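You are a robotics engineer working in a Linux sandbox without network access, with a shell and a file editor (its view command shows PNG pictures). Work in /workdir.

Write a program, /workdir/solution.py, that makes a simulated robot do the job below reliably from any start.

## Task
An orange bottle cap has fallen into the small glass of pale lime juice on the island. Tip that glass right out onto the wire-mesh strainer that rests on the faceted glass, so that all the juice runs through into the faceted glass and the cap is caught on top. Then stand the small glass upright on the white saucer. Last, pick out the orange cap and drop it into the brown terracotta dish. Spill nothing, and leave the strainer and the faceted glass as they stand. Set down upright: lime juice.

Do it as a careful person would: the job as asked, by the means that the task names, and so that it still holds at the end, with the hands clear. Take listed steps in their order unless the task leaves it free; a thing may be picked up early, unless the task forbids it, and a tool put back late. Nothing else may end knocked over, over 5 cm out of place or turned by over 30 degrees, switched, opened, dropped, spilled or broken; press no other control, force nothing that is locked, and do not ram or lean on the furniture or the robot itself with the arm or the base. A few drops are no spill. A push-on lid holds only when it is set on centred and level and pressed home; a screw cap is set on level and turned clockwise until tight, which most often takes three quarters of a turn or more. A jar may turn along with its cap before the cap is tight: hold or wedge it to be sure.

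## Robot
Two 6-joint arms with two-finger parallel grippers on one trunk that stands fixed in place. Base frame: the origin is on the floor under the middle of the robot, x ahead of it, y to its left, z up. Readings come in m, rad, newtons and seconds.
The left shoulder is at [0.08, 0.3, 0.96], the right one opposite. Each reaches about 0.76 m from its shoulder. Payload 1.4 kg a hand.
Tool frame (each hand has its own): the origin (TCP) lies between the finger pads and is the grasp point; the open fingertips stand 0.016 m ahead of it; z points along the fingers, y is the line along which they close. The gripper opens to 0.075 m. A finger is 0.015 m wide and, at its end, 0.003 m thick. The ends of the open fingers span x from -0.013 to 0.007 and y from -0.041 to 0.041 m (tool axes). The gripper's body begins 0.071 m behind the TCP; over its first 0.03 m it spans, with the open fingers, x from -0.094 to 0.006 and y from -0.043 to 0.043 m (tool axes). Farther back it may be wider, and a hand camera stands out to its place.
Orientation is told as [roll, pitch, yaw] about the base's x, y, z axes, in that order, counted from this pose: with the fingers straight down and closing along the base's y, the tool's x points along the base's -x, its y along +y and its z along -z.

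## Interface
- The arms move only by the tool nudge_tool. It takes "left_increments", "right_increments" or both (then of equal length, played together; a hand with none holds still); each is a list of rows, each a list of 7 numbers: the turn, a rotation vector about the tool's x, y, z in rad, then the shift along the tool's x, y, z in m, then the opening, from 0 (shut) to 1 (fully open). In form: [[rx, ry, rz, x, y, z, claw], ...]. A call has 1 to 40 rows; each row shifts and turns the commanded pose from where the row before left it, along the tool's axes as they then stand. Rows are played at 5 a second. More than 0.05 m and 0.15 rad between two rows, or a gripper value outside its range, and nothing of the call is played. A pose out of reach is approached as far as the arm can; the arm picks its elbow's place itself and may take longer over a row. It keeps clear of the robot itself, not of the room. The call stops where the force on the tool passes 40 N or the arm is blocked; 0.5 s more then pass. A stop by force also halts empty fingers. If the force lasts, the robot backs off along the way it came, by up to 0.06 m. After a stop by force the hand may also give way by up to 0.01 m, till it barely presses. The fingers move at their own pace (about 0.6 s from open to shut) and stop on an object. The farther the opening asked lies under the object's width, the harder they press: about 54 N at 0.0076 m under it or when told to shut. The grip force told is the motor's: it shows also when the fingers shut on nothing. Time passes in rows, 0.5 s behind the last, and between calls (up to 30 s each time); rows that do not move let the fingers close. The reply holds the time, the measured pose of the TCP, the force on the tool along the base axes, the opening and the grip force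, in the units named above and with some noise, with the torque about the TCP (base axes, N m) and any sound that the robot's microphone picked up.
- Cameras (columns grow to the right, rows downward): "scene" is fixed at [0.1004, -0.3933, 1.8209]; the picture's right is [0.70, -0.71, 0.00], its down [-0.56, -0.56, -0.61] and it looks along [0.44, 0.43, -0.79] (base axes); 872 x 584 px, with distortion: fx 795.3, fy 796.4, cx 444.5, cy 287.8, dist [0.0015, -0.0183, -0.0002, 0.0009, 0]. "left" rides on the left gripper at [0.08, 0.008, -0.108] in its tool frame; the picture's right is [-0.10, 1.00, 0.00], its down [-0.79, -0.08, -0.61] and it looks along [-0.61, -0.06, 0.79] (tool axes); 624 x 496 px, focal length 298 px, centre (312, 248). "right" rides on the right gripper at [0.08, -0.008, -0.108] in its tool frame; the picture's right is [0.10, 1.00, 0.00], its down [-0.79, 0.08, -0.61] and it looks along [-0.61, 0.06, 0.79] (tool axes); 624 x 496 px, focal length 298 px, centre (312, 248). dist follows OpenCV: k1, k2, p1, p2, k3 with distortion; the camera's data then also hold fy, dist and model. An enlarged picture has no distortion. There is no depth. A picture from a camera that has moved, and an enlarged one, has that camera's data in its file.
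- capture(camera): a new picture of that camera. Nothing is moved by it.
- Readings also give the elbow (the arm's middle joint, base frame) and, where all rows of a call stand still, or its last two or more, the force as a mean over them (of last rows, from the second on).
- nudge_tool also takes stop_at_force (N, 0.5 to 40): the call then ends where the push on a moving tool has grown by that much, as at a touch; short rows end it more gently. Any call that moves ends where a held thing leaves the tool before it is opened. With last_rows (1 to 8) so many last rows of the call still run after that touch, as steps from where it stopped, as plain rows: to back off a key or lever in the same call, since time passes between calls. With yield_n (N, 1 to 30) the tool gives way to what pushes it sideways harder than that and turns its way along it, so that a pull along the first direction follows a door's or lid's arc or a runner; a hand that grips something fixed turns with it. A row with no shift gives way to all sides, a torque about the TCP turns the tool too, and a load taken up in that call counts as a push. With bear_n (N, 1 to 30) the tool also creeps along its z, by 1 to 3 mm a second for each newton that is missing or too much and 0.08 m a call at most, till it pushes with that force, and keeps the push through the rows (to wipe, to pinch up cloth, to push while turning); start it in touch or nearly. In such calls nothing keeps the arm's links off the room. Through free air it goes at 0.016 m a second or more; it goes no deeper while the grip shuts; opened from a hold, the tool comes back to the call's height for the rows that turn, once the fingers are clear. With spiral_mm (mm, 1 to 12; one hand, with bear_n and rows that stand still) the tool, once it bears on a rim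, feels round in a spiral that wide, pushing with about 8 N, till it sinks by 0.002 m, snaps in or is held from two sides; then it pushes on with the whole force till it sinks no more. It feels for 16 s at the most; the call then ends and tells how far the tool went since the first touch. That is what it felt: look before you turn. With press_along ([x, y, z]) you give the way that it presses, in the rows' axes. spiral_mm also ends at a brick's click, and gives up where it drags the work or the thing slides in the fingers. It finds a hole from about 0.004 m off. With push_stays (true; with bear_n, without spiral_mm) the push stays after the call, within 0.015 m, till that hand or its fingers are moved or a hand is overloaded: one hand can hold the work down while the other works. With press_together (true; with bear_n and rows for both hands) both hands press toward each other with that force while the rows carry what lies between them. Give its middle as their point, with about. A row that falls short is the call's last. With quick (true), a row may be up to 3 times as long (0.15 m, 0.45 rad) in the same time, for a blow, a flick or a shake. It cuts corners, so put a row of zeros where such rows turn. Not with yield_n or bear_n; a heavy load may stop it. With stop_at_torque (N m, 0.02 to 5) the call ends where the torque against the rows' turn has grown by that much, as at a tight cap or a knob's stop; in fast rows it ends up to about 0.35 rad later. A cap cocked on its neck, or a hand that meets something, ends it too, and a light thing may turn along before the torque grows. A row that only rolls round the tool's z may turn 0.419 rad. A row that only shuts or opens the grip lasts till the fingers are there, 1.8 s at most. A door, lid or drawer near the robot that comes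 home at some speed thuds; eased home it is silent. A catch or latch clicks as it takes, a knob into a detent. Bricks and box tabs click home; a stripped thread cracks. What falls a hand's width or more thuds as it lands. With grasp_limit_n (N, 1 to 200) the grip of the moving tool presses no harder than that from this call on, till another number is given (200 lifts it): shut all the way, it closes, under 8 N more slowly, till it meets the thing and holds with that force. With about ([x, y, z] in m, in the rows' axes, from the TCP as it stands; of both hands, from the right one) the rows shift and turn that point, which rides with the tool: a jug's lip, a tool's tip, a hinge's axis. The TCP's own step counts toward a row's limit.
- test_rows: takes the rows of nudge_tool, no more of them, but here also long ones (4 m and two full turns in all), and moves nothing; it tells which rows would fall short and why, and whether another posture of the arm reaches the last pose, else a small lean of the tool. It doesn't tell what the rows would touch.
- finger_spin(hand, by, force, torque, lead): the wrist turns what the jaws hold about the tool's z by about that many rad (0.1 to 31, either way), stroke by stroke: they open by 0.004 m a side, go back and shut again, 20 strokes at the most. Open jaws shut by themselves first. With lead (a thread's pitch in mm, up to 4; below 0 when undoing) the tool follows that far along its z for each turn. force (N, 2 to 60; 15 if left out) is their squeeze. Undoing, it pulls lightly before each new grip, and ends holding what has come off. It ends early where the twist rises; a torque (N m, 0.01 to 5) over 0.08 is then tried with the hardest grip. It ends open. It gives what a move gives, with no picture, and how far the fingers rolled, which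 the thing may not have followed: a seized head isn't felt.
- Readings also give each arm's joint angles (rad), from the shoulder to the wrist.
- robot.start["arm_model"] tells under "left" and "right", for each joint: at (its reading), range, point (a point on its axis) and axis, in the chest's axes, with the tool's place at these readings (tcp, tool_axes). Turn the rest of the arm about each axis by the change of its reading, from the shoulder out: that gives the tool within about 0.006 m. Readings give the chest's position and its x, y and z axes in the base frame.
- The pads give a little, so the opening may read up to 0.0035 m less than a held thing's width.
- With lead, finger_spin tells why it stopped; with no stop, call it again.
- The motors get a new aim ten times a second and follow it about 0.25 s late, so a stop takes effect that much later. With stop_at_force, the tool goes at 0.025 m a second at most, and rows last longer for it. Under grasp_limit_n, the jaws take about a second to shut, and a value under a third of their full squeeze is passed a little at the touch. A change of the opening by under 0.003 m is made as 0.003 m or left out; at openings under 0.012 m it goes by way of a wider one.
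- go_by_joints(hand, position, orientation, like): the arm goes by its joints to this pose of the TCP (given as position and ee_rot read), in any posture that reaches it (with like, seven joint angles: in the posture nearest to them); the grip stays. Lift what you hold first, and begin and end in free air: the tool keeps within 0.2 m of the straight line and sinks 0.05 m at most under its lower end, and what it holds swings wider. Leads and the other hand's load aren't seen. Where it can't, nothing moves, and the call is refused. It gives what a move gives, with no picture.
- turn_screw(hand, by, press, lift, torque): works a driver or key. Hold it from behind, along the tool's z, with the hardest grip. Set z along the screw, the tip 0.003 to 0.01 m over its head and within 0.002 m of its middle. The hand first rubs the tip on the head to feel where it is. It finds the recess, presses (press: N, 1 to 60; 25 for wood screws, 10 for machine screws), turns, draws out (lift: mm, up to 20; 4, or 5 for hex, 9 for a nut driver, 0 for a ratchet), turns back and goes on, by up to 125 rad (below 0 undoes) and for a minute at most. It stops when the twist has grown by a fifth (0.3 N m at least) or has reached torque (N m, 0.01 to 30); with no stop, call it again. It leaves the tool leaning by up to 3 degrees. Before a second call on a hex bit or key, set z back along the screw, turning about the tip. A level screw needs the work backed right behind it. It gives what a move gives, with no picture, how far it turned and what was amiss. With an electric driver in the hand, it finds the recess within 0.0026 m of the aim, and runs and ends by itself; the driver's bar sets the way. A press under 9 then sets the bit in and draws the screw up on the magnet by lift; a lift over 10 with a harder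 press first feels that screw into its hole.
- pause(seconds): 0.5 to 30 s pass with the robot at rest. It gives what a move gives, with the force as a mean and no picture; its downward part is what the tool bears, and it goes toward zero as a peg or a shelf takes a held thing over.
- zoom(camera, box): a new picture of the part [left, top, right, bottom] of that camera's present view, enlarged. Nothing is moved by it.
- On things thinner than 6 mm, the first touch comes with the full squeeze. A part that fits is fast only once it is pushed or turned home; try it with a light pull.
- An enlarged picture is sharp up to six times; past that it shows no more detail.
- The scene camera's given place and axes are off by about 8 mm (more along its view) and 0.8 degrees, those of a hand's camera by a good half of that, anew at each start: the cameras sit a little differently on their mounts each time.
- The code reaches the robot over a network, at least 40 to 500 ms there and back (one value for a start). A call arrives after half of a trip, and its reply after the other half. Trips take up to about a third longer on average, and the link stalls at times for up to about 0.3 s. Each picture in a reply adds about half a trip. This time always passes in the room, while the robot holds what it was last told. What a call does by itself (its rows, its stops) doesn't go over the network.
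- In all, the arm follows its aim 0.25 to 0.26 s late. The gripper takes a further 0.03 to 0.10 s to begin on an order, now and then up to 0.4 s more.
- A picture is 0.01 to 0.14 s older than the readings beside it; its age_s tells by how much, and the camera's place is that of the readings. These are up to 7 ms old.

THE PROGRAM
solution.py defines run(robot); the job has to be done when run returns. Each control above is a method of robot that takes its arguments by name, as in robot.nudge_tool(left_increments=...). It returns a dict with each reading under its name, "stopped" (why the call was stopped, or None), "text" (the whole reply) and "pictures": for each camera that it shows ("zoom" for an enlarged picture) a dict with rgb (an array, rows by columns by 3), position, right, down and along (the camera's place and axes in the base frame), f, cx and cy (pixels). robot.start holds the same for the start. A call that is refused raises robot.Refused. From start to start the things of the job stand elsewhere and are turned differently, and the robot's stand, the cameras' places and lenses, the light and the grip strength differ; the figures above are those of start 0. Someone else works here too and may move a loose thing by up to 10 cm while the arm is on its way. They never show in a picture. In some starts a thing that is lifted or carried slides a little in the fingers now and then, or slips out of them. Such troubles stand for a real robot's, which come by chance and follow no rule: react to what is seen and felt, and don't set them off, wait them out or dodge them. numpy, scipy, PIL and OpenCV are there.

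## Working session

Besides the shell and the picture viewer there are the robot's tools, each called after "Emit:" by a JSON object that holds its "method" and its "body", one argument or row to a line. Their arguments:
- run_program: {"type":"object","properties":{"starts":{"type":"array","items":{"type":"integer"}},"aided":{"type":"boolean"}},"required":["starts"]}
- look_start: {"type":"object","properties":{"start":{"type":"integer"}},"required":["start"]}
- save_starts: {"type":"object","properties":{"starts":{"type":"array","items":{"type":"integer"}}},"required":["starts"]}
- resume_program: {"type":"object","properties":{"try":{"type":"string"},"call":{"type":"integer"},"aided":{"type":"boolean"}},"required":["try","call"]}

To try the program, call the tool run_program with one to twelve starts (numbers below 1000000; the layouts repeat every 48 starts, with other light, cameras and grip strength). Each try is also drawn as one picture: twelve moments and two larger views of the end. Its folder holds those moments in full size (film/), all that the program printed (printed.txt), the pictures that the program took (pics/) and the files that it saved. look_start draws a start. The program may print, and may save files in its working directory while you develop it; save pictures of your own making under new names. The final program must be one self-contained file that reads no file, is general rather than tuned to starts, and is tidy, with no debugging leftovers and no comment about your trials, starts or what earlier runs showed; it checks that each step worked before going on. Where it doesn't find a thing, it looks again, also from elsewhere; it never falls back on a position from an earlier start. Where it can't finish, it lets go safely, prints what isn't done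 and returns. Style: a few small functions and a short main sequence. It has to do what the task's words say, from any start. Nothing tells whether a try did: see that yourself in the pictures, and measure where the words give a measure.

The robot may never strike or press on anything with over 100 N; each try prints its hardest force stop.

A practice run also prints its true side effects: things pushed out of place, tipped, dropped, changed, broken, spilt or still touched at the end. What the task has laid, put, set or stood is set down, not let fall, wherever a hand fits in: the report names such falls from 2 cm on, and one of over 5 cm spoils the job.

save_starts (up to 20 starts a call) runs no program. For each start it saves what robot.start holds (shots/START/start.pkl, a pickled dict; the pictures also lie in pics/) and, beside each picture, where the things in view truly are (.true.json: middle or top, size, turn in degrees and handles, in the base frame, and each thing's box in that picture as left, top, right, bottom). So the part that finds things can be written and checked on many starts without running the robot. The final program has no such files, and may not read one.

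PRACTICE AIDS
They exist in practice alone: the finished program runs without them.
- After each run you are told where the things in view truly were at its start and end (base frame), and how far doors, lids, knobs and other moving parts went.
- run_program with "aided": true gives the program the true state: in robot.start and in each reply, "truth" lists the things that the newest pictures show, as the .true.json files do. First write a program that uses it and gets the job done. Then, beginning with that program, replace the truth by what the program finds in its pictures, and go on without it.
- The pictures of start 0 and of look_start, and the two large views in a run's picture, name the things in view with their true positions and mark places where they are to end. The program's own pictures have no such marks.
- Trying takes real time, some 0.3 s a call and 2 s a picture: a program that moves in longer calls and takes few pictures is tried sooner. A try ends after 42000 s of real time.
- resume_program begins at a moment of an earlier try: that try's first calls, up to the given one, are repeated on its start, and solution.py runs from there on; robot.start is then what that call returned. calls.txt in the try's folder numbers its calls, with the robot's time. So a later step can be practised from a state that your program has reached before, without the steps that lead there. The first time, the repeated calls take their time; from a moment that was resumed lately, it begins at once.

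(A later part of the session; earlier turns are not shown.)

Emit:
{"method": "run_program", "body": {
  "starts": [1081,1082,1083,1084,1085,1086,1087,1088,1089,1090,1091,1092]
}}

```text
start 1081: the program ran to its end; ended at 300 s after 169 calls; force stops 0; side effects: none; picture: runs/064_start1081/film.png
truly, at the start (base frame, m): lime juice glass middle [0.533, -0.183, 0.948], turned -96.0 degrees; faceted glass middle [0.529, -0.051, 0.957], turned 33.0 degrees; salt saucer top [0.697, -0.251, 0.919], turned -175.0 degrees; bottle cap middle [0.533, -0.183, 0.931], turned -96.0 degrees; terracotta dish middle [0.647, 0.168, 0.932], turned 125.0 degrees; tea strainer middle [0.486, -0.029, 1.004], turned -27.0 degrees; saucer middle [0.697, -0.251, 0.922], turned -175.0 degrees; left middle island unit door middle [0.54, 0.162, 0.505], turned to 0.0 degrees (shut 0.0, open 108.0)
truly, at the end (base frame, m): lime juice glass middle [0.7, -0.251, 0.955], turned -98.0 degrees; faceted glass middle [0.529, -0.051, 0.957], turned 33.0 degrees; bottle cap middle [0.642, 0.183, 0.93], turned -90.0 degrees; terracotta dish middle [0.647, 0.168, 0.932], turned 125.0 degrees
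truly, parts that move: left middle island unit door turns from 0 (shut) to 108 (open) degrees: 0 at the start, 0 to 0 on the way, 0 at the end; right middle island unit door turns from 0 (shut) to 108 (open) degrees: 0 at the start, 0 to 0 on the way, 0 at the end

start 1082: the program ran to its end; ended at 372 s after 195 calls; force stops 0; side effects: none; picture: runs/064_start1082/film.png
truly, at the start (base frame, m): lime juice glass middle [0.416, -0.174, 0.96], turned -90.0 degrees; faceted glass middle [0.5, 0.091, 0.969], turned -63.0 degrees; salt saucer top [0.575, -0.31, 0.93], turned 72.0 degrees; terracotta dish middle [0.415, 0.292, 0.944], turned -84.0 degrees; tea strainer middle [0.527, 0.132, 1.016], turned -123.0 degrees; saucer middle [0.575, -0.31, 0.934], turned 72.0 degrees; right island unit drawer middle [0.58, -0.555, 0.787], slid to 0.0 (shut 0.0, open 0.475)
truly, at the end (base frame, m): lime juice glass middle [0.573, -0.309, 0.966], turned -111.0 degrees; faceted glass middle [0.5, 0.091, 0.969], turned -63.0 degrees; salt saucer top [0.575, -0.31, 0.93], turned 72.0 degrees; bottle cap middle [0.417, 0.298, 0.946], turned 173.0 degrees; terracotta dish middle [0.415, 0.292, 0.944], turned -84.0 degrees
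truly, parts that move: right island unit drawer slides from 0 (shut) to 475 (open) mm: 0 at the start, 0 to 0 on the way, 0 at the end; right middle island unit door turns from 0 (shut) to 108 (open) degrees: 0 at the start, 0 to 0 on the way, 0 at the end

start 1083: the program ran to its end; ended at 295 s after 171 calls; force stops 0; side effects: none; picture: runs/064_start1083/film.png
truly, at the start (base frame, m): lime juice glass middle [0.479, -0.2, 0.955], turned -87.0 degrees; faceted glass middle [0.43, 0.097, 0.964], turned 22.0 degrees; salt saucer top [0.639, -0.264, 0.925], turned -164.0 degrees; bottle cap middle [0.479, -0.2, 0.937], turned -87.0 degrees; terracotta dish middle [0.582, 0.113, 0.939], turned -21.0 degrees; tea strainer middle [0.391, 0.127, 1.01], turned -38.0 degrees; saucer middle [0.639, -0.264, 0.929], turned -164.0 degrees; left middle island unit door middle [0.429, 0.141, 0.511], turned to 0.0 degrees (shut 0.0, open 108.0); right middle island unit door middle [0.445, -0.146, 0.511], turned to 0.0 degrees (shut 0.0, open 108.0)
truly, at the end (base frame, m): lime juice glass middle [0.638, -0.262, 0.961], turned -92.0 degrees; faceted glass middle [0.43, 0.097, 0.964], turned 22.0 degrees; bottle cap middle [0.586, 0.11, 0.941], turned 36.0 degrees; terracotta dish middle [0.582, 0.113, 0.939], turned -21.0 degrees
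truly, parts that move: left middle island unit door turns from 0 (shut) to 108 (open) degrees: 0 at the start, 0 to 0 on the way, 0 at the end; right middle island unit door turns from 0 (shut) to 108 (open) degrees: 0 at the start, 0 to 0 on the way, 0 at the end

start 1084: the program ran to its end; ended at 503 s after 260 calls; force stops 0; side effects: none; picture: runs/064_start1084/film.png
truly, at the start (base frame, m): lime juice glass middle [0.562, -0.048, 0.95], turned -87.0 degrees; faceted glass middle [0.657, 0.121, 0.959], turned 28.0 degrees; salt saucer top [0.695, -0.174, 0.92], turned 0.0 degrees; bottle cap middle [0.562, -0.048, 0.932], turned -87.0 degrees; terracotta dish middle [0.575, 0.277, 0.934], turned -142.0 degrees; tea strainer middle [0.617, 0.147, 1.006], turned -32.0 degrees; saucer middle [0.695, -0.174, 0.924], turned 0.0 degrees; right island unit drawer middle [0.749, -0.419, 0.777], slid to 0.0 (shut 0.0, open 0.475); left middle island unit door middle [0.513, 0.294, 0.507], turned to 0.0 degrees (shut 0.0, open 108.0)
truly, at the end (base frame, m): lime juice glass middle [0.693, -0.173, 0.956], turned -113.0 degrees; faceted glass middle [0.657, 0.121, 0.959], turned 28.0 degrees; bottle cap middle [0.588, 0.278, 0.936], turned -172.0 degrees; terracotta dish middle [0.575, 0.277, 0.934], turned -142.0 degrees
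truly, parts that move: right island unit drawer slides from 0 (shut) to 475 (open) mm: 0 at the start, 0 to 0 on the way, 0 at the end; left middle island unit door turns from 0 (shut) to 108 (open) degrees: 0 at the start, 0 to 0 on the way, 0 at the end

start 1085: the program ran to its end; ended at 401 s after 206 calls; force stops 0; side effects: none; picture: runs/064_start1085/film.png
truly, at the start (base frame, m): lime juice glass middle [0.543, -0.256, 0.952], turned -96.0 degrees; faceted glass middle [0.558, 0.092, 0.961], turned -96.0 degrees; salt saucer top [0.711, -0.242, 0.922], turned 40.0 degrees; terracotta dish middle [0.723, 0.165, 0.936], turned 136.0 degrees; tea strainer middle [0.602, 0.111, 1.007], turned -156.0 degrees; saucer middle [0.711, -0.242, 0.926], turned 40.0 degrees; right middle island unit door middle [0.518, -0.197, 0.508], turned to 0.0 degrees (shut 0.0, open 108.0)
truly, at the end (base frame, m): lime juice glass middle [0.711, -0.243, 0.958], turned -97.0 degrees; faceted glass middle [0.558, 0.092, 0.961], turned -96.0 degrees; salt saucer top [0.711, -0.242, 0.922], turned 40.0 degrees; bottle cap middle [0.731, 0.148, 0.938], turned 132.0 degrees; terracotta dish middle [0.723, 0.165, 0.936], turned 136.0 degrees
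truly, parts that move: right middle island unit door turns from 0 (shut) to 108 (open) degrees: 0 at the start, 0 to 0 on the way, 0 at the end

start 1086: the program ran to its end; ended at 291 s after 163 calls; force stops 0; side effects: none; picture: runs/064_start1086/film.png
truly, at the start (base frame, m): lime juice glass middle [0.47, -0.232, 0.959], turned -89.0 degrees; faceted glass middle [0.419, 0.053, 0.968], turned -57.0 degrees; salt saucer top [0.645, -0.252, 0.929], turned -21.0 degrees; bottle cap middle [0.47, -0.232, 0.942], turned -89.0 degrees; terracotta dish middle [0.439, 0.243, 0.943], turned -124.0 degrees; saucer middle [0.645, -0.252, 0.933], turned -21.0 degrees; tea strainer middle [0.44, 0.096, 1.015], turned -117.0 degrees; top left island unit drawer middle [0.623, 0.551, 0.786], slid to 0.0 (shut 0.0, open 0.475); right middle island unit door middle [0.438, -0.177, 0.516], turned to 0.0 degrees (shut 0.0, open 108.0); second left island unit drawer middle [0.623, 0.551, 0.641], slid to 0.0 (shut 0.0, open 0.475)
truly, at the end (base frame, m): lime juice glass middle [0.644, -0.252, 0.965], turned -96.0 degrees; faceted glass middle [0.419, 0.053, 0.968], turned -57.0 degrees; bottle cap middle [0.425, 0.231, 0.945], turned -130.0 degrees; terracotta dish middle [0.439, 0.243, 0.943], turned -124.0 degrees
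truly, parts that move: top left island unit drawer slides from 0 (shut) to 475 (open) mm: 0 at the start, 0 to 0 on the way, 0 at the end; right middle island unit door turns from 0 (shut) to 108 (open) degrees: 0 at the start, 0 to 0 on the way, 0 at the end; second left island unit drawer slides from 0 (shut) to 475 (open) mm: 0 at the start, 0 to 0 on the way, 0 at the end

start 1087: the program ran to its end; ended at 305 s after 172 calls; force stops 0; side effects: none; picture: runs/064_start1087/film.png
truly, at the start (base frame, m): lime juice glass middle [0.544, -0.325, 0.964], turned -85.0 degrees; faceted glass middle [0.507, -0.145, 0.973], turned -36.0 degrees; salt saucer top [0.707, -0.271, 0.934], turned 31.0 degrees; bottle cap middle [0.544, -0.325, 0.946], turned -85.0 degrees; terracotta dish middle [0.602, 0.158, 0.948], turned -163.0 degrees; tea strainer middle [0.512, -0.096, 1.02], turned -96.0 degrees; top left island unit drawer middle [0.643, 0.467, 0.791], slid to 0.0 (shut 0.0, open 0.475); saucer middle [0.707, -0.271, 0.938], turned 31.0 degrees; right middle island unit door middle [0.508, -0.272, 0.521], turned to 0.0 degrees (shut 0.0, open 108.0); second left island unit drawer middle [0.643, 0.467, 0.646], slid to 0.0 (shut 0.0, open 0.475)
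truly, at the end (base frame, m): lime juice glass middle [0.709, -0.271, 0.97], turned -79.0 degrees; faceted glass middle [0.507, -0.145, 0.973], turned -36.0 degrees; salt saucer top [0.707, -0.271, 0.934], turned 31.0 degrees; bottle cap middle [0.618, 0.168, 0.95], turned 40.0 degrees; terracotta dish middle [0.602, 0.158, 0.948], turned -163.0 degrees
truly, parts that move: top left island unit drawer slides from 0 (shut) to 475 (open) mm: 0 at the start, 0 to 0 on the way, 0 at the end; right middle island unit door turns from 0 (shut) to 108 (open) degrees: 0 at the start, 0 to 0 on the way, 0 at the end; second left island unit drawer slides from 0 (shut) to 475 (open) mm: 0 at the start, 0 to 0 on the way, 0 at the end; right island unit drawer slides from 0 (shut) to 475 (open) mm: 0 at the start, 0 to 0 on the way, 0 at the end

start 1088: the program ran to its end; ended at 319 s after 164 calls; force stops 0; side effects: none; picture: runs/064_start1088/film.png
truly, at the start (base frame, m): lime juice glass middle [0.497, -0.229, 0.962], turned -93.0 degrees; faceted glass middle [0.455, -0.027, 0.971], turned -89.0 degrees; salt saucer top [0.634, -0.137, 0.933], turned -94.0 degrees; bottle cap middle [0.497, -0.229, 0.944], turned -93.0 degrees; terracotta dish middle [0.477, 0.287, 0.946], turned 125.0 degrees; tea strainer middle [0.497, -0.002, 1.018], turned -149.0 degrees; saucer middle [0.634, -0.137, 0.936], turned -94.0 degrees; right middle island unit door middle [0.468, -0.172, 0.519], turned to 0.0 degrees (shut 0.0, open 108.0); left middle island unit door middle [0.482, 0.116, 0.519], turned to 0.0 degrees (shut 0.0, open 108.0)
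truly, at the end (base frame, m): lime juice glass middle [0.635, -0.137, 0.969], turned -86.0 degrees; faceted glass middle [0.455, -0.027, 0.971], turned -89.0 degrees; bottle cap middle [0.487, 0.299, 0.948], turned 57.0 degrees; terracotta dish middle [0.477, 0.287, 0.946], turned 125.0 degrees
truly, parts that move: right middle island unit door turns from 0 (shut) to 108 (open) degrees: 0 at the start, 0 to 0 on the way, 0 at the end; left middle island unit door turns from 0 (shut) to 108 (open) degrees: 0 at the start, 0 to 0 on the way, 0 at the end; top left island unit drawer slides from 0 (shut) to 475 (open) mm: 0 at the start, 0 to 0 on the way, 0 at the end

start 1089: the program ran to its end; ended at 297 s after 168 calls; force stops 0; side effects: none; picture: runs/064_start1089/film.png
truly, at the start (base frame, m): lime juice glass middle [0.515, -0.296, 0.96], turned -96.0 degrees; faceted glass middle [0.639, -0.163, 0.969], turned 82.0 degrees; salt saucer top [0.656, -0.34, 0.93], turned 73.0 degrees; terracotta dish middle [0.606, 0.208, 0.944], turned -164.0 degrees; saucer middle [0.656, -0.34, 0.934], turned 73.0 degrees; tea strainer middle [0.595, -0.181, 1.016], turned 22.0 degrees; right middle island unit door middle [0.49, -0.237, 0.517], turned to 0.0 degrees (shut 0.0, open 108.0); top left island unit drawer middle [0.768, 0.461, 0.787], slid to 0.0 (shut 0.0, open 0.475)
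truly, at the end (base frame, m): lime juice glass middle [0.656, -0.34, 0.966], turned -101.0 degrees; faceted glass middle [0.639, -0.163, 0.969], turned 82.0 degrees; salt saucer top [0.656, -0.34, 0.93], turned 73.0 degrees; bottle cap middle [0.605, 0.223, 0.942], turned 110.0 degrees; terracotta dish middle [0.606, 0.208, 0.944], turned -164.0 degrees
truly, parts that move: right middle island unit door turns from 0 (shut) to 108 (open) degrees: 0 at the start, 0 to 0 on the way, 0 at the end; top left island unit drawer slides from 0 (shut) to 475 (open) mm: 0 at the start, 0 to 0 on the way, 0 at the end

start 1090: the program ran to its end; ended at 376 s after 194 calls; force stops 0; side effects: none; picture: runs/064_start1090/film.png
truly, at the start (base frame, m): lime juice glass middle [0.519, -0.22, 0.953], turned -90.0 degrees; faceted glass middle [0.485, -0.025, 0.962], turned -128.0 degrees; salt saucer top [0.664, -0.142, 0.923], turned 121.0 degrees; bottle cap middle [0.519, -0.22, 0.935], turned -90.0 degrees; terracotta dish middle [0.641, 0.176, 0.936], turned 30.0 degrees; tea strainer middle [0.533, -0.032, 1.008], turned 172.0 degrees; saucer middle [0.664, -0.142, 0.927], turned 121.0 degrees; right middle island unit door middle [0.488, -0.164, 0.509], turned to 0.0 degrees (shut 0.0, open 108.0)
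truly, at the end (base frame, m): lime juice glass middle [0.668, -0.141, 0.959], turned -88.0 degrees; faceted glass middle [0.485, -0.025, 0.962], turned -128.0 degrees; salt saucer top [0.664, -0.142, 0.923], turned 121.0 degrees; bottle cap middle [0.629, 0.189, 0.938], turned 139.0 degrees; terracotta dish middle [0.641, 0.176, 0.936], turned 30.0 degrees
truly, parts that move: right middle island unit door turns from 0 (shut) to 108 (open) degrees: 0 at the start, 0 to 0 on the way, 0 at the end; top left island unit drawer slides from 0 (shut) to 475 (open) mm: 0 at the start, 0 to 0 on the way, 0 at the end

start 1091: the program ran to its end; ended at 340 s after 169 calls; force stops 0; side effects: none; picture: runs/064_start1091/film.png
truly, at the start (base frame, m): lime juice glass middle [0.43, -0.24, 0.948], turned -88.0 degrees; faceted glass middle [0.517, -0.099, 0.957], turned 166.0 degrees; salt saucer top [0.579, -0.3, 0.918], turned 118.0 degrees; bottle cap middle [0.43, -0.24, 0.93], turned -88.0 degrees; terracotta dish middle [0.536, 0.227, 0.932], turned 43.0 degrees; saucer middle [0.579, -0.3, 0.922], turned 118.0 degrees; tea strainer middle [0.531, -0.145, 1.004], turned 106.0 degrees; right island unit drawer middle [0.609, -0.615, 0.775], slid to 0.0 (shut 0.0, open 0.475); top left island unit drawer middle [0.574, 0.544, 0.775], slid to 0.0 (shut 0.0, open 0.475); right middle island unit door middle [0.398, -0.185, 0.505], turned to 0.0 degrees (shut 0.0, open 108.0)
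truly, at the end (base frame, m): lime juice glass middle [0.585, -0.297, 0.954], turned -76.0 degrees; faceted glass middle [0.517, -0.099, 0.957], turned 166.0 degrees; salt saucer top [0.579, -0.3, 0.918], turned 118.0 degrees; bottle cap middle [0.543, 0.227, 0.934], turned -133.0 degrees; terracotta dish middle [0.536, 0.227, 0.932], turned 43.0 degrees
truly, parts that move: right island unit drawer slides from 0 (shut) to 475 (open) mm: 0 at the start, 0 to 0 on the way, 0 at the end; top left island unit drawer slides from 0 (shut) to 475 (open) mm: 0 at the start, 0 to 0 on the way, 0 at the end; right middle island unit door turns from 0 (shut) to 108 (open) degrees: 0 at the start, 0 to 0 on the way, 0 at the end

start 1092: the program ran to its end; ended at 369 s after 182 calls; force stops 0; side effects: none; picture: runs/064_start1092/film.png
truly, at the start (base frame, m): lime juice glass middle [0.441, -0.3, 0.947], turned -96.0 degrees; faceted glass middle [0.45, -0.129, 0.956], turned 40.0 degrees; salt saucer top [0.627, -0.266, 0.917], turned -84.0 degrees; bottle cap middle [0.441, -0.3, 0.93], turned -96.0 degrees; terracotta dish middle [0.545, 0.025, 0.931], turned 58.0 degrees; right island unit drawer middle [0.565, -0.696, 0.774], slid to 0.0 (shut 0.0, open 0.475); top left island unit drawer middle [0.693, 0.457, 0.774], slid to 0.0 (shut 0.0, open 0.475)
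truly, at the end (base frame, m): lime juice glass middle [0.625, -0.267, 0.953], turned -99.0 degrees; faceted glass middle [0.45, -0.129, 0.956], turned 40.0 degrees; salt saucer top [0.627, -0.266, 0.917], turned -84.0 degrees; bottle cap middle [0.546, 0.025, 0.933], turned -156.0 degrees; terracotta dish middle [0.545, 0.025, 0.931], turned 58.0 degrees
truly, parts that move: right island unit drawer slides from 0 (shut) to 475 (open) mm: 0 at the start, 0 to 0 on the way, 0 at the end; top left island unit drawer slides from 0 (shut) to 475 (open) mm: 0 at the start, 0 to 0 on the way, 0 at the end; right middle island unit door turns from 0 (shut) to 108 (open) degrees: 0 at the start, 0 to 0 on the way, 0 at the end
Trouble: the glass slid down in the fingers.
```

```bash
cd /workdir/dev && cat ends.py; ls ../runs/064_start1081 ../runs/064_start1081/film; cat ../runs/064_start10*/printed.txt
```

```text
import sys,glob,json,os,numpy as np
from PIL import Image,ImageDraw
P=json.loads(sys.argv[2]); T=[]
for s,pts in P.items():
    f=sorted(glob.glob(f'/workdir/runs/{sys.argv[1]}_start{s}/pics/*_scene.png'))[-1]; d=json.load(open(f[:-4]+'.json')); im=Image.open(f).convert('RGB')
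    for p in pts:
        v=np.array(p)-d['position']; z=v@d['along']; u,w=d['cx']+d['f']*(v@d['right'])/z,d['cy']+d['f']*(v@d['down'])/z; r=0.085*d['f']/z
        t=im.crop((int(u-r),int(w-r),int(u+r),int(w+r))).resize((175,175),Image.LANCZOS); ImageDraw.Draw(t).text((3,3),s,fill='blue'); T.append(t)
M=Image.new('RGB',(9*175,(len(T)+8)//9*175))
for i,t in enumerate(T): M.paste(t,(i%9*175,i//9*175))
M.save('/workdir/dev/ends_%s.png'%sys.argv[1])
../runs/064_start1081:
calls.txt
film
film.png
pics
printed.txt
solution.py

../runs/064_start1081/film:
00_0s.png
01_14s.png
02_44s.png
03_68s.png
04_87s.png
05_111s.png
06_163s.png
07_187s.png
08_218s.png
09_220s.png
10_296s.png
11_300s.png
Trouble: the glass slid down in the fingers.
```

```bash
cd /workdir/dev && python ends.py 064 '{"1081":[[0.7,-0.251,0.955],[0.529,-0.051,0.97],[0.647,0.168,0.932]],"1082":[[0.573,-0.309,0.966],[0.5,0.091,0.98],[0.415,0.292,0.944]],"1083":[[0.638,-0.262,0.961],[0.43,0.097,0.975],[0.582,0.113,0.939]],"1084":[[0.693,-0.173,0.956],[0.657,0.121,0.97],[0.575,0.277,0.934]],"1085":[[0.711,-0.243,0.958],[0.558,0.092,0.97],[0.723,0.165,0.936]],"1086":[[0.644,-0.252,0.965],[0.419,0.053,0.98],[0.439,0.243,0.943]],"1087":[[0.709,-0.271,0.97],[0.507,-0.145,0.985],[0.602,0.158,0.948]],"1088":[[0.635,-0.137,0.969],[0.455,-0.027,0.98],[0.477,0.287,0.946]],"1089":[[0.656,-0.34,0.966],[0.639,-0.163,0.98],[0.606,0.208,0.944]],"1090":[[0.668,-0.141,0.959],[0.485,-0.025,0.975],[0.641,0.176,0.936]],"1091":[[0.585,-0.297,0.954],[0.517,-0.099,0.97],[0.536,0.227,0.932]],"1092":[[0.625,-0.267,0.953],[0.45,-0.129,0.97],[0.545,0.025,0.931]]}'; cmp ../solution.py ../runs/064_start1081/solution.py && echo same
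```

```text
same
```

View /workdir/dev/ends_064.png

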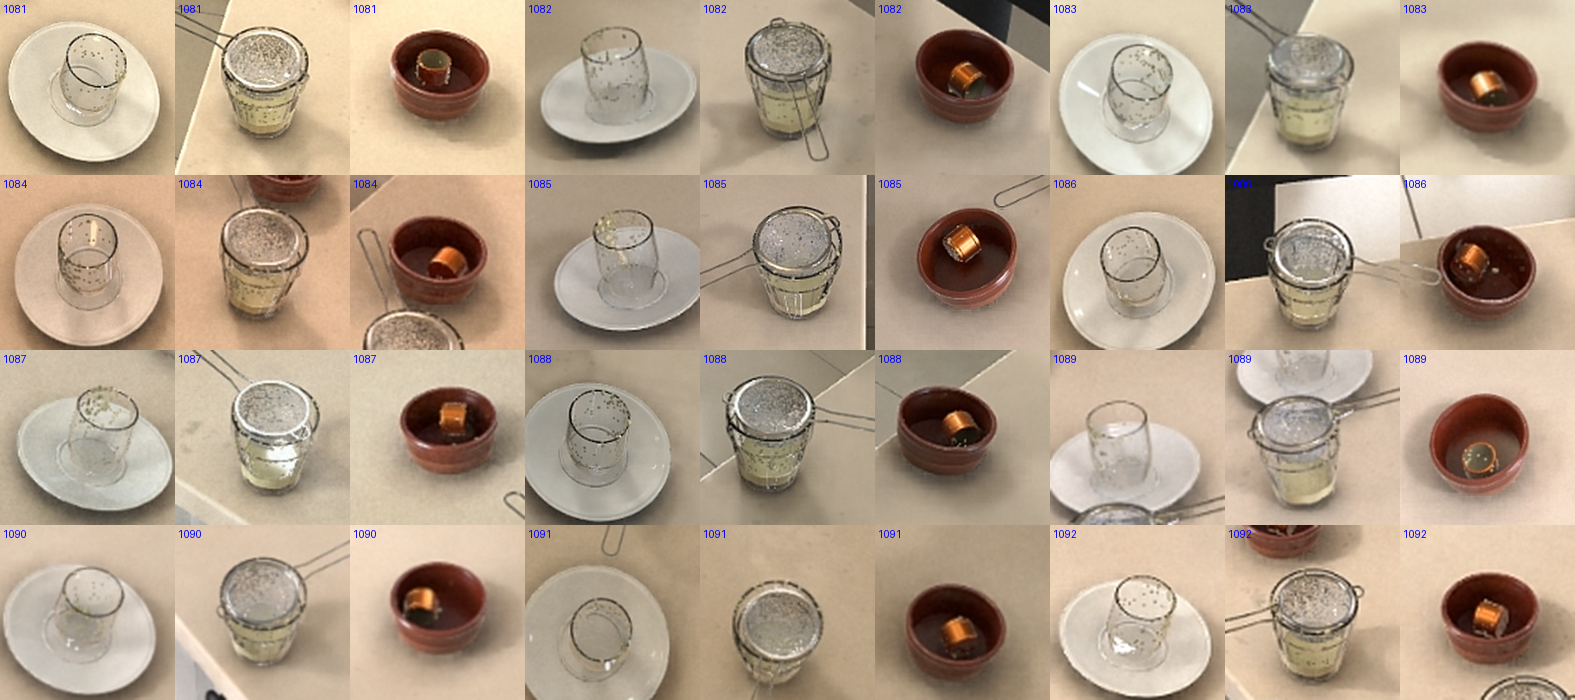

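Emit:
{"method": "run_program", "body": {
  "starts": [1093,1094,1095,1096,1097,1098,1099,1100,1101,1102,1103,1104]
}}

```text
start 1093: the program ran to its end; ended at 741 s after 340 calls; force stops 0; side effects: fine strainer was pushed out of place; picture: runs/065_start1093/film.png
truly, at the start (base frame, m): lime juice glass middle [0.521, -0.231, 0.954], turned -86.0 degrees; faceted glass middle [0.57, 0.025, 0.963], turned -119.0 degrees; salt saucer top [0.651, -0.195, 0.924], turned -88.0 degrees; bottle cap middle [0.521, -0.231, 0.935], turned -86.0 degrees; terracotta dish middle [0.484, 0.215, 0.937], turned -57.0 degrees; saucer middle [0.651, -0.195, 0.928], turned -88.0 degrees; tea strainer middle [0.619, 0.025, 1.009], turned -179.0 degrees; top left island unit drawer middle [0.637, 0.558, 0.78], slid to 0.0 (shut 0.0, open 0.475); right middle island unit door middle [0.486, -0.177, 0.51], turned to 0.0 degrees (shut 0.0, open 108.0); left middle island unit door middle [0.467, 0.11, 0.51], turned to 0.0 degrees (shut 0.0, open 108.0)
truly, at the end (base frame, m): lime juice glass middle [0.65, -0.192, 0.96], turned -92.0 degrees; faceted glass middle [0.57, 0.025, 0.963], turned -119.0 degrees; bottle cap middle [0.474, 0.21, 0.935], turned -174.0 degrees; terracotta dish middle [0.484, 0.215, 0.937], turned -57.0 degrees
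truly, parts that move: top left island unit drawer slides from 0 (shut) to 475 (open) mm: 0 at the start, 0 to 0 on the way, 0 at the end; right middle island unit door turns from 0 (shut) to 108 (open) degrees: 0 at the start, 0 to 0 on the way, 0 at the end; left middle island unit door turns from 0 (shut) to 108 (open) degrees: 0 at the start, 0 to 0 on the way, 0 at the end
Trouble: the glass slid down in the fingers.
Trouble: the fingers missed the cap.
Trouble: the fingers missed the cap.
Trouble: the fingers missed the cap.

start 1094: the program ran to its end; ended at 784 s after 491 calls; force stops 0; side effects: none; picture: runs/065_start1094/film.png
truly, at the start (base frame, m): lime juice glass middle [0.527, -0.052, 0.963], turned -93.0 degrees; faceted glass middle [0.543, 0.248, 0.972], turned 177.0 degrees; salt saucer top [0.669, -0.182, 0.934], turned -114.0 degrees; bottle cap middle [0.527, -0.052, 0.945], turned -93.0 degrees; terracotta dish middle [0.58, 0.391, 0.947], turned 170.0 degrees; tea strainer middle [0.565, 0.205, 1.019], turned 117.0 degrees; saucer middle [0.669, -0.182, 0.937], turned -114.0 degrees; right island unit drawer middle [0.676, -0.439, 0.791], slid to 0.0 (shut 0.0, open 0.475); left middle island unit door middle [0.513, 0.294, 0.52], turned to 0.0 degrees (shut 0.0, open 108.0)
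truly, at the end (base frame, m): lime juice glass middle [0.531, -0.055, 0.963], turned -101.0 degrees; faceted glass middle [0.543, 0.248, 0.972], turned 177.0 degrees; salt saucer top [0.669, -0.182, 0.934], turned -114.0 degrees; bottle cap middle [0.541, 0.252, 1.004], turned -14.0 degrees; terracotta dish middle [0.58, 0.391, 0.947], turned 170.0 degrees
truly, parts that move: right island unit drawer slides from 0 (shut) to 475 (open) mm: 0 at the start, 0 to 0 on the way, 0 at the end; left middle island unit door turns from 0 (shut) to 108 (open) degrees: 0 at the start, 0 to 0 on the way, 0 at the end; right middle island unit door turns from 0 (shut) to 108 (open) degrees: 0 at the start, 0 to 0 on the way, 0 at the end
Trouble: the strainer is nowhere to be seen.
Trouble: the strainer is nowhere to be seen.
Trouble: the strainer is nowhere to be seen.
Trouble: the strainer is nowhere to be seen.
Trouble: the strainer is nowhere to be seen.
Trouble: the strainer is nowhere to be seen.
Trouble: the strainer is nowhere to be seen.
Trouble: the strainer is nowhere to be seen.
Not done: stand the glass on the saucer; put the cap in the dish.

start 1095: the program ran to its end; ended at 347 s after 193 calls; force stops 0; side effects: none; picture: runs/065_start1095/film.png
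truly, at the start (base frame, m): lime juice glass middle [0.446, -0.241, 0.954], turned -87.0 degrees; faceted glass middle [0.531, -0.023, 0.963], turned 155.0 degrees; salt saucer top [0.629, -0.249, 0.924], turned -2.0 degrees; bottle cap middle [0.446, -0.241, 0.937], turned -87.0 degrees; terracotta dish middle [0.481, 0.213, 0.938], turned -160.0 degrees; saucer middle [0.629, -0.249, 0.928], turned -2.0 degrees; right island unit drawer middle [0.632, -0.612, 0.781], slid to 0.0 (shut 0.0, open 0.475); tea strainer middle [0.535, -0.071, 1.01], turned 95.0 degrees; top left island unit drawer middle [0.573, 0.547, 0.781], slid to 0.0 (shut 0.0, open 0.475); right middle island unit door middle [0.412, -0.186, 0.511], turned to 0.0 degrees (shut 0.0, open 108.0)
truly, at the end (base frame, m): lime juice glass middle [0.629, -0.246, 0.96], turned -91.0 degrees; faceted glass middle [0.531, -0.023, 0.963], turned 155.0 degrees; salt saucer top [0.629, -0.249, 0.924], turned -2.0 degrees; bottle cap middle [0.486, 0.231, 0.94], turned -130.0 degrees; terracotta dish middle [0.481, 0.213, 0.938], turned -160.0 degrees
truly, parts that move: right island unit drawer slides from 0 (shut) to 475 (open) mm: 0 at the start, 0 to 0 on the way, 0 at the end; top left island unit drawer slides from 0 (shut) to 475 (open) mm: 0 at the start, 0 to 0 on the way, 0 at the end; right middle island unit door turns from 0 (shut) to 108 (open) degrees: 0 at the start, 0 to 0 on the way, 0 at the end

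start 1096: the program ran to its end; ended at 352 s after 184 calls; force stops 0; side effects: none; picture: runs/065_start1096/film.png
truly, at the start (base frame, m): lime juice glass middle [0.535, -0.131, 0.954], turned -94.0 degrees; faceted glass middle [0.576, 0.08, 0.963], turned -161.0 degrees; salt saucer top [0.663, -0.207, 0.925], turned 171.0 degrees; bottle cap middle [0.535, -0.131, 0.936], turned -94.0 degrees; terracotta dish middle [0.523, 0.245, 0.938], turned 151.0 degrees; saucer middle [0.663, -0.207, 0.928], turned 171.0 degrees; tea strainer middle [0.612, 0.048, 1.01], turned 138.0 degrees; right island unit drawer middle [0.675, -0.522, 0.782], slid to 0.0 (shut 0.0, open 0.475)
truly, at the end (base frame, m): lime juice glass middle [0.663, -0.206, 0.961], turned -85.0 degrees; faceted glass middle [0.576, 0.08, 0.963], turned -161.0 degrees; bottle cap middle [0.528, 0.254, 0.941], turned -139.0 degrees; terracotta dish middle [0.523, 0.245, 0.938], turned 151.0 degrees
truly, parts that move: right island unit drawer slides from 0 (shut) to 475 (open) mm: 0 at the start, 0 to 0 on the way, 0 at the end; right middle island unit door turns from 0 (shut) to 108 (open) degrees: 0 at the start, 0 to 0 on the way, 0 at the end; left middle island unit door turns from 0 (shut) to 108 (open) degrees: 0 at the start, 0 to 0 on the way, 0 at the end

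start 1097: the program ran to its end; ended at 368 s after 203 calls; force stops 0; side effects: none; picture: runs/065_start1097/film.png
truly, at the start (base frame, m): lime juice glass middle [0.542, -0.271, 0.958], turned -88.0 degrees; faceted glass middle [0.622, -0.045, 0.967], turned 11.0 degrees; salt saucer top [0.691, -0.364, 0.928], turned -19.0 degrees; bottle cap middle [0.541, -0.271, 0.94], turned -88.0 degrees; terracotta dish middle [0.627, 0.159, 0.941], turned -96.0 degrees; saucer middle [0.691, -0.364, 0.932], turned -19.0 degrees; tea strainer middle [0.59, -0.009, 1.013], turned -49.0 degrees; right middle island unit door middle [0.508, -0.217, 0.514], turned to 0.0 degrees (shut 0.0, open 108.0); top left island unit drawer middle [0.68, 0.514, 0.784], slid to 0.0 (shut 0.0, open 0.475)
truly, at the end (base frame, m): lime juice glass middle [0.69, -0.364, 0.964], turned -111.0 degrees; faceted glass middle [0.622, -0.045, 0.967], turned 11.0 degrees; bottle cap middle [0.627, 0.169, 0.94], turned 2.0 degrees; terracotta dish middle [0.627, 0.159, 0.941], turned -96.0 degrees
truly, parts that move: right middle island unit door turns from 0 (shut) to 108 (open) degrees: 0 at the start, 0 to 0 on the way, 0 at the end; top left island unit drawer slides from 0 (shut) to 475 (open) mm: 0 at the start, 0 to 0 on the way, 0 at the end
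Trouble: the glass slid down in the fingers.

start 1098: the program ran to its end; ended at 451 s after 223 calls; force stops 0; side effects: none; picture: runs/065_start1098/film.png
truly, at the start (base frame, m): lime juice glass middle [0.556, -0.183, 0.965], turned -90.0 degrees; faceted glass middle [0.525, 0.102, 0.974], turned -152.0 degrees; salt saucer top [0.699, -0.256, 0.936], turned 95.0 degrees; bottle cap middle [0.556, -0.183, 0.947], turned -90.0 degrees; terracotta dish middle [0.529, 0.3, 0.949], turned -168.0 degrees; tea strainer middle [0.566, 0.076, 1.021], turned 148.0 degrees; saucer middle [0.699, -0.256, 0.939], turned 95.0 degrees; left middle island unit door middle [0.523, 0.161, 0.522], turned to 0.0 degrees (shut 0.0, open 108.0)
truly, at the end (base frame, m): lime juice glass middle [0.702, -0.254, 0.972], turned -99.0 degrees; faceted glass middle [0.525, 0.102, 0.974], turned -152.0 degrees; salt saucer top [0.699, -0.256, 0.936], turned 95.0 degrees; bottle cap middle [0.527, 0.301, 0.947], turned 109.0 degrees; terracotta dish middle [0.529, 0.3, 0.949], turned -168.0 degrees
truly, parts that move: left middle island unit door turns from 0 (shut) to 108 (open) degrees: 0 at the start, 0 to 0 on the way, 0 at the end; right middle island unit door turns from 0 (shut) to 108 (open) degrees: 0 at the start, 0 to 0 on the way, 0 at the end

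start 1099: the program ran to its end; ended at 285 s after 155 calls; force stops 0; side effects: none; picture: runs/065_start1099/film.png
truly, at the start (base frame, m): lime juice glass middle [0.556, -0.198, 0.959], turned -89.0 degrees; faceted glass middle [0.68, 0.01, 0.968], turned 156.0 degrees; salt saucer top [0.713, -0.307, 0.929], turned -141.0 degrees; bottle cap middle [0.556, -0.198, 0.941], turned -89.0 degrees; terracotta dish middle [0.534, 0.312, 0.943], turned 52.0 degrees; saucer middle [0.713, -0.307, 0.933], turned -141.0 degrees; right middle island unit door middle [0.524, -0.143, 0.515], turned to 0.0 degrees (shut 0.0, open 108.0); tea strainer middle [0.685, -0.038, 1.014], turned 96.0 degrees; right island unit drawer middle [0.73, -0.575, 0.786], slid to 0.0 (shut 0.0, open 0.475)
truly, at the end (base frame, m): lime juice glass middle [0.713, -0.307, 0.965], turned -103.0 degrees; faceted glass middle [0.68, 0.01, 0.968], turned 156.0 degrees; bottle cap middle [0.517, 0.303, 0.945], turned 44.0 degrees; terracotta dish middle [0.533, 0.312, 0.943], turned 51.0 degrees
truly, parts that move: right middle island unit door turns from 0 (shut) to 108 (open) degrees: 0 at the start, 0 to 0 on the way, 0 at the end; right island unit drawer slides from 0 (shut) to 475 (open) mm: 0 at the start, 0 to 0 on the way, 0 at the end; top left island unit drawer slides from 0 (shut) to 475 (open) mm: 0 at the start, 0 to 0 on the way, 0 at the end

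start 1100: the program ran to its end; ended at 536 s after 324 calls; force stops 0; side effects: none; picture: runs/065_start1100/film.png
truly, at the start (base frame, m): lime juice glass middle [0.501, -0.258, 0.962], turned -128.0 degrees; faceted glass middle [0.65, -0.08, 0.971], turned -164.0 degrees; salt saucer top [0.555, -0.459, 0.932], turned -100.0 degrees; bottle cap middle [0.501, -0.258, 0.944], turned -128.0 degrees; terracotta dish middle [0.811, 0.132, 0.946], turned 40.0 degrees; saucer middle [0.555, -0.459, 0.936], turned -100.0 degrees; lime half middle [0.502, -0.783, 0.956], turned -48.0 degrees; lime half middle [0.549, -0.748, 0.956], turned -128.0 degrees
truly, at the end (base frame, m): lime juice glass middle [0.556, -0.459, 0.968], turned -132.0 degrees; faceted glass middle [0.65, -0.08, 0.971], turned -164.0 degrees; salt saucer top [0.555, -0.459, 0.932], turned -100.0 degrees; bottle cap middle [0.817, 0.13, 0.944], turned -149.0 degrees; terracotta dish middle [0.811, 0.132, 0.946], turned 40.0 degrees; saucer middle [0.555, -0.459, 0.936], turned -100.0 degrees; sponge middle [0.344, -0.847, 0.942]; lime half middle [0.502, -0.783, 0.956], turned -48.0 degrees
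truly, parts that move: right middle island unit door turns from 0 (shut) to 108 (open) degrees: 0 at the start, 0 to 0 on the way, 0 at the end; right island unit drawer slides from 0 (shut) to 475 (open) mm: 0 at the start, 0 to 0 on the way, 0 at the end
Trouble: the glass slid down in the fingers.

start 1101: the program ran to its end; ended at 306 s after 170 calls; force stops 0; side effects: none; picture: runs/065_start1101/film.png
truly, at the start (base frame, m): lime juice glass middle [0.446, -0.213, 0.961], turned -87.0 degrees; faceted glass middle [0.48, -0.033, 0.97], turned -29.0 degrees; salt saucer top [0.63, -0.259, 0.931], turned 170.0 degrees; terracotta dish middle [0.53, 0.253, 0.945], turned 22.0 degrees; saucer middle [0.63, -0.259, 0.935], turned 170.0 degrees; right island unit drawer middle [0.633, -0.583, 0.788], slid to 0.0 (shut 0.0, open 0.475); tea strainer middle [0.48, 0.016, 1.016], turned -89.0 degrees; top left island unit drawer middle [0.571, 0.575, 0.787], slid to 0.0 (shut 0.0, open 0.475); right middle island unit door middle [0.412, -0.159, 0.517], turned to 0.0 degrees (shut 0.0, open 108.0)
truly, at the end (base frame, m): lime juice glass middle [0.629, -0.259, 0.967], turned -98.0 degrees; faceted glass middle [0.48, -0.033, 0.97], turned -29.0 degrees; salt saucer top [0.63, -0.259, 0.931], turned 170.0 degrees; bottle cap middle [0.542, 0.261, 0.947], turned 62.0 degrees; terracotta dish middle [0.53, 0.253, 0.945], turned 22.0 degrees
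truly, parts that move: right island unit drawer slides from 0 (shut) to 475 (open) mm: 0 at the start, 0 to 0 on the way, 0 at the end; top left island unit drawer slides from 0 (shut) to 475 (open) mm: 0 at the start, 0 to 0 on the way, 0 at the end; right middle island unit door turns from 0 (shut) to 108 (open) degrees: 0 at the start, 0 to 0 on the way, 0 at the end

start 1102: the program ran to its end; ended at 441 s after 233 calls; force stops 0; side effects: none; picture: runs/065_start1102/film.png
truly, at the start (base frame, m): lime juice glass middle [0.574, -0.262, 0.947], turned -86.0 degrees; faceted glass middle [0.529, -0.081, 0.956], turned -104.0 degrees; salt saucer top [0.735, -0.302, 0.918], turned -155.0 degrees; bottle cap middle [0.574, -0.262, 0.929], turned -86.0 degrees; terracotta dish middle [0.599, 0.273, 0.931], turned 87.0 degrees; tea strainer middle [0.575, -0.068, 1.003], turned -164.0 degrees; saucer middle [0.735, -0.302, 0.921], turned -155.0 degrees; right middle island unit door middle [0.538, -0.209, 0.504], turned to 0.0 degrees (shut 0.0, open 108.0)
truly, at the end (base frame, m): lime juice glass middle [0.736, -0.3, 0.954], turned -84.0 degrees; faceted glass middle [0.529, -0.081, 0.956], turned -104.0 degrees; salt saucer top [0.735, -0.302, 0.918], turned -155.0 degrees; bottle cap middle [0.603, 0.29, 0.929], turned 140.0 degrees; terracotta dish middle [0.599, 0.273, 0.931], turned 87.0 degrees
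truly, parts that move: right middle island unit door turns from 0 (shut) to 108 (open) degrees: 0 at the start, 0 to 0 on the way, 0 at the end
Trouble: stopped in row 6 (left hand): the held thing left the tool; the commanded pose is now the measured one.

start 1103: the program ran to its end; ended at 295 s after 160 calls; force stops 0; side effects: none; picture: runs/065_start1103/film.png
truly, at the start (base frame, m): lime juice glass middle [0.454, -0.272, 0.958], turned -96.0 degrees; faceted glass middle [0.524, -0.127, 0.967], turned -177.0 degrees; salt saucer top [0.601, -0.348, 0.929], turned 56.0 degrees; bottle cap middle [0.454, -0.272, 0.94], turned -96.0 degrees; terracotta dish middle [0.545, 0.114, 0.942], turned 173.0 degrees; saucer middle [0.601, -0.348, 0.932], turned 56.0 degrees; tea strainer middle [0.55, -0.168, 1.014], turned 123.0 degrees
truly, at the end (base frame, m): lime juice glass middle [0.601, -0.35, 0.965], turned -108.0 degrees; faceted glass middle [0.524, -0.127, 0.967], turned -177.0 degrees; salt saucer top [0.601, -0.348, 0.929], turned 56.0 degrees; bottle cap middle [0.56, 0.1, 0.94], turned -176.0 degrees; terracotta dish middle [0.545, 0.114, 0.942], turned 173.0 degrees
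truly, parts that move: right middle island unit door turns from 0 (shut) to 108 (open) degrees: 0 at the start, 0 to 0 on the way, 0 at the end

start 1104: the program ran to its end; ended at 307 s after 154 calls; force stops 0; side effects: none; picture: runs/065_start1104/film.png
truly, at the start (base frame, m): lime juice glass middle [0.52, -0.192, 0.953], turned -95.0 degrees; faceted glass middle [0.504, 0.002, 0.962], turned 80.0 degrees; salt saucer top [0.685, -0.129, 0.923], turned -148.0 degrees; terracotta dish middle [0.566, 0.285, 0.936], turned 131.0 degrees; tea strainer middle [0.459, -0.015, 1.008], turned 20.0 degrees; saucer middle [0.685, -0.129, 0.927], turned -148.0 degrees; left middle island unit door middle [0.52, 0.153, 0.509], turned to 0.0 degrees (shut 0.0, open 108.0)
truly, at the end (base frame, m): lime juice glass middle [0.685, -0.127, 0.959], turned -87.0 degrees; faceted glass middle [0.504, 0.002, 0.962], turned 80.0 degrees; bottle cap middle [0.579, 0.3, 0.934], turned -69.0 degrees; terracotta dish middle [0.566, 0.285, 0.936], turned 131.0 degrees
truly, parts that move: left middle island unit door turns from 0 (shut) to 108 (open) degrees: 0 at the start, 0 to 0 on the way, 0 at the end; right middle island unit door turns from 0 (shut) to 108 (open) degrees: 0 at the start, 0 to 0 on the way, 0 at the end; top left island unit drawer slides from 0 (shut) to 475 (open) mm: 0 at the start, 0 to 0 on the way, 0 at the end
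```

```bash
cd /workdir/runs; ls 065_start1094/pics | grep png | tr '\n' ' ' | sed 's/.png//g' | cut -c1-1900; echo; echo; ls 065_start1093/pics | grep png | tr '\n' ' '| sed 's/.png//g'
```

```text
000_left 000_right 000_scene 004_scene 005_zoom 006_scene 007_zoom 008_scene 009_zoom 010_scene 011_zoom 012_scene 017_right 021_right 026_right 029_right 035_right 039_right 044_scene 045_scene 046_zoom 047_scene 048_zoom 049_scene 050_zoom 051_scene 052_zoom 053_scene 058_left 061_left 065_left 068_left 072_left 075_left 079_scene 080_zoom 099_scene 100_zoom 102_left 103_zoom 123_scene 124_zoom 125_scene 134_scene 135_zoom 140_scene 141_zoom 142_scene 143_zoom 144_zoom 145_zoom 148_right 149_zoom 150_zoom 151_zoom 154_right 155_zoom 156_zoom 161_right 162_zoom 163_zoom 164_zoom 169_right 170_zoom 171_zoom 172_zoom 174_right 175_zoom 176_zoom 177_zoom 180_right 181_zoom 182_zoom 183_zoom 193_scene 194_zoom 195_scene 196_zoom 197_zoom 198_zoom 201_right 202_zoom 203_zoom 204_zoom 207_right 208_zoom 209_zoom 210_zoom 213_right 214_zoom 215_zoom 216_zoom 220_right 221_zoom 222_zoom 223_zoom 226_right 227_zoom 228_zoom 229_zoom 232_right 233_zoom 235_zoom 236_zoom 243_scene 244_zoom 245_scene 246_zoom 247_zoom 248_zoom 251_right 252_zoom 253_zoom 254_zoom 257_right 258_zoom 259_zoom 260_zoom 263_right 264_zoom 265_zoom 266_zoom 269_right 270_zoom 271_zoom 272_zoom 276_right 277_zoom 280_right 281_zoom 282_zoom 283_zoom 290_scene 291_zoom 292_scene 293_zoom 294_zoom 295_zoom 299_right 300_zoom 301_zoom 302_zoom 305_right 306_zoom 307_zoom 308_zoom 311_right 312_zoom 313_zoom 314_zoom 317_right 318_zoom 319_zoom 320_zoom 323_right 324_zoom 325_zoom 326_zoom 330_right 331_zoom 332_zoom 333_zoom 340_scene 341_zoom 342_scene 343_zoom 344_zoom 345_zoom 347_right 348_zoom 349_zoom 350_zoom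 353_right 354_zoom 355_zoom 356_zoom 359_right 360_zoom 361_zoom 362_zoom 366_right 367_zoom 368_zoom 369_zoom 372_right 373_zoom 374_zoom 375_zoom 378_right 379_zoom 380_zoom 381_zoom 390_scene 391_zoom 392_scene 393_zoom 394_zoom 395_zoom 399_right 400_zoom 401_zoom 402_zoom 404_right 405_z


000_left 000_right 000_scene 004_scene 005_zoom 006_scene 007_zoom 008_scene 009_zoom 010_scene 011_zoom 012_scene 017_right 020_right 025_right 029_right 032_right 035_right 040_scene 045_scene 046_zoom 064_scene 065_zoom 067_right 068_zoom 088_scene 089_zoom 090_scene 098_scene 099_zoom 104_scene 105_zoom 123_scene 124_scene 125_zoom 129_right 130_zoom 133_right 134_zoom 137_scene 144_scene 145_zoom 159_scene 160_zoom 169_scene 170_zoom 171_scene 172_zoom 173_scene 174_scene 175_zoom 176_zoom 177_scene 178_zoom 179_scene 180_zoom 183_right 184_zoom 188_right 189_zoom 206_scene 207_scene 208_zoom 209_zoom 210_scene 211_zoom 212_scene 213_zoom 216_right 217_zoom 221_right 222_zoom 246_scene 247_scene 248_zoom 249_zoom 250_scene 251_zoom 252_scene 253_zoom 257_right 258_zoom 261_right 262_zoom 284_scene 285_scene 286_zoom 287_zoom 288_scene 289_zoom 290_scene 291_zoom 294_right 295_zoom 299_right 300_zoom 306_scene 307_zoom 308_scene 309_zoom 310_scene 311_zoom 312_scene 313_zoom 314_scene 318_left 321_left 324_left 327_left 330_left 333_left 337_scene 338_zoom 339_scene 340_zoom 343_left 344_zoom 348_left 349_zoom 364_scene 365_zoom 373_scene 374_scene 375_zoom 
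```

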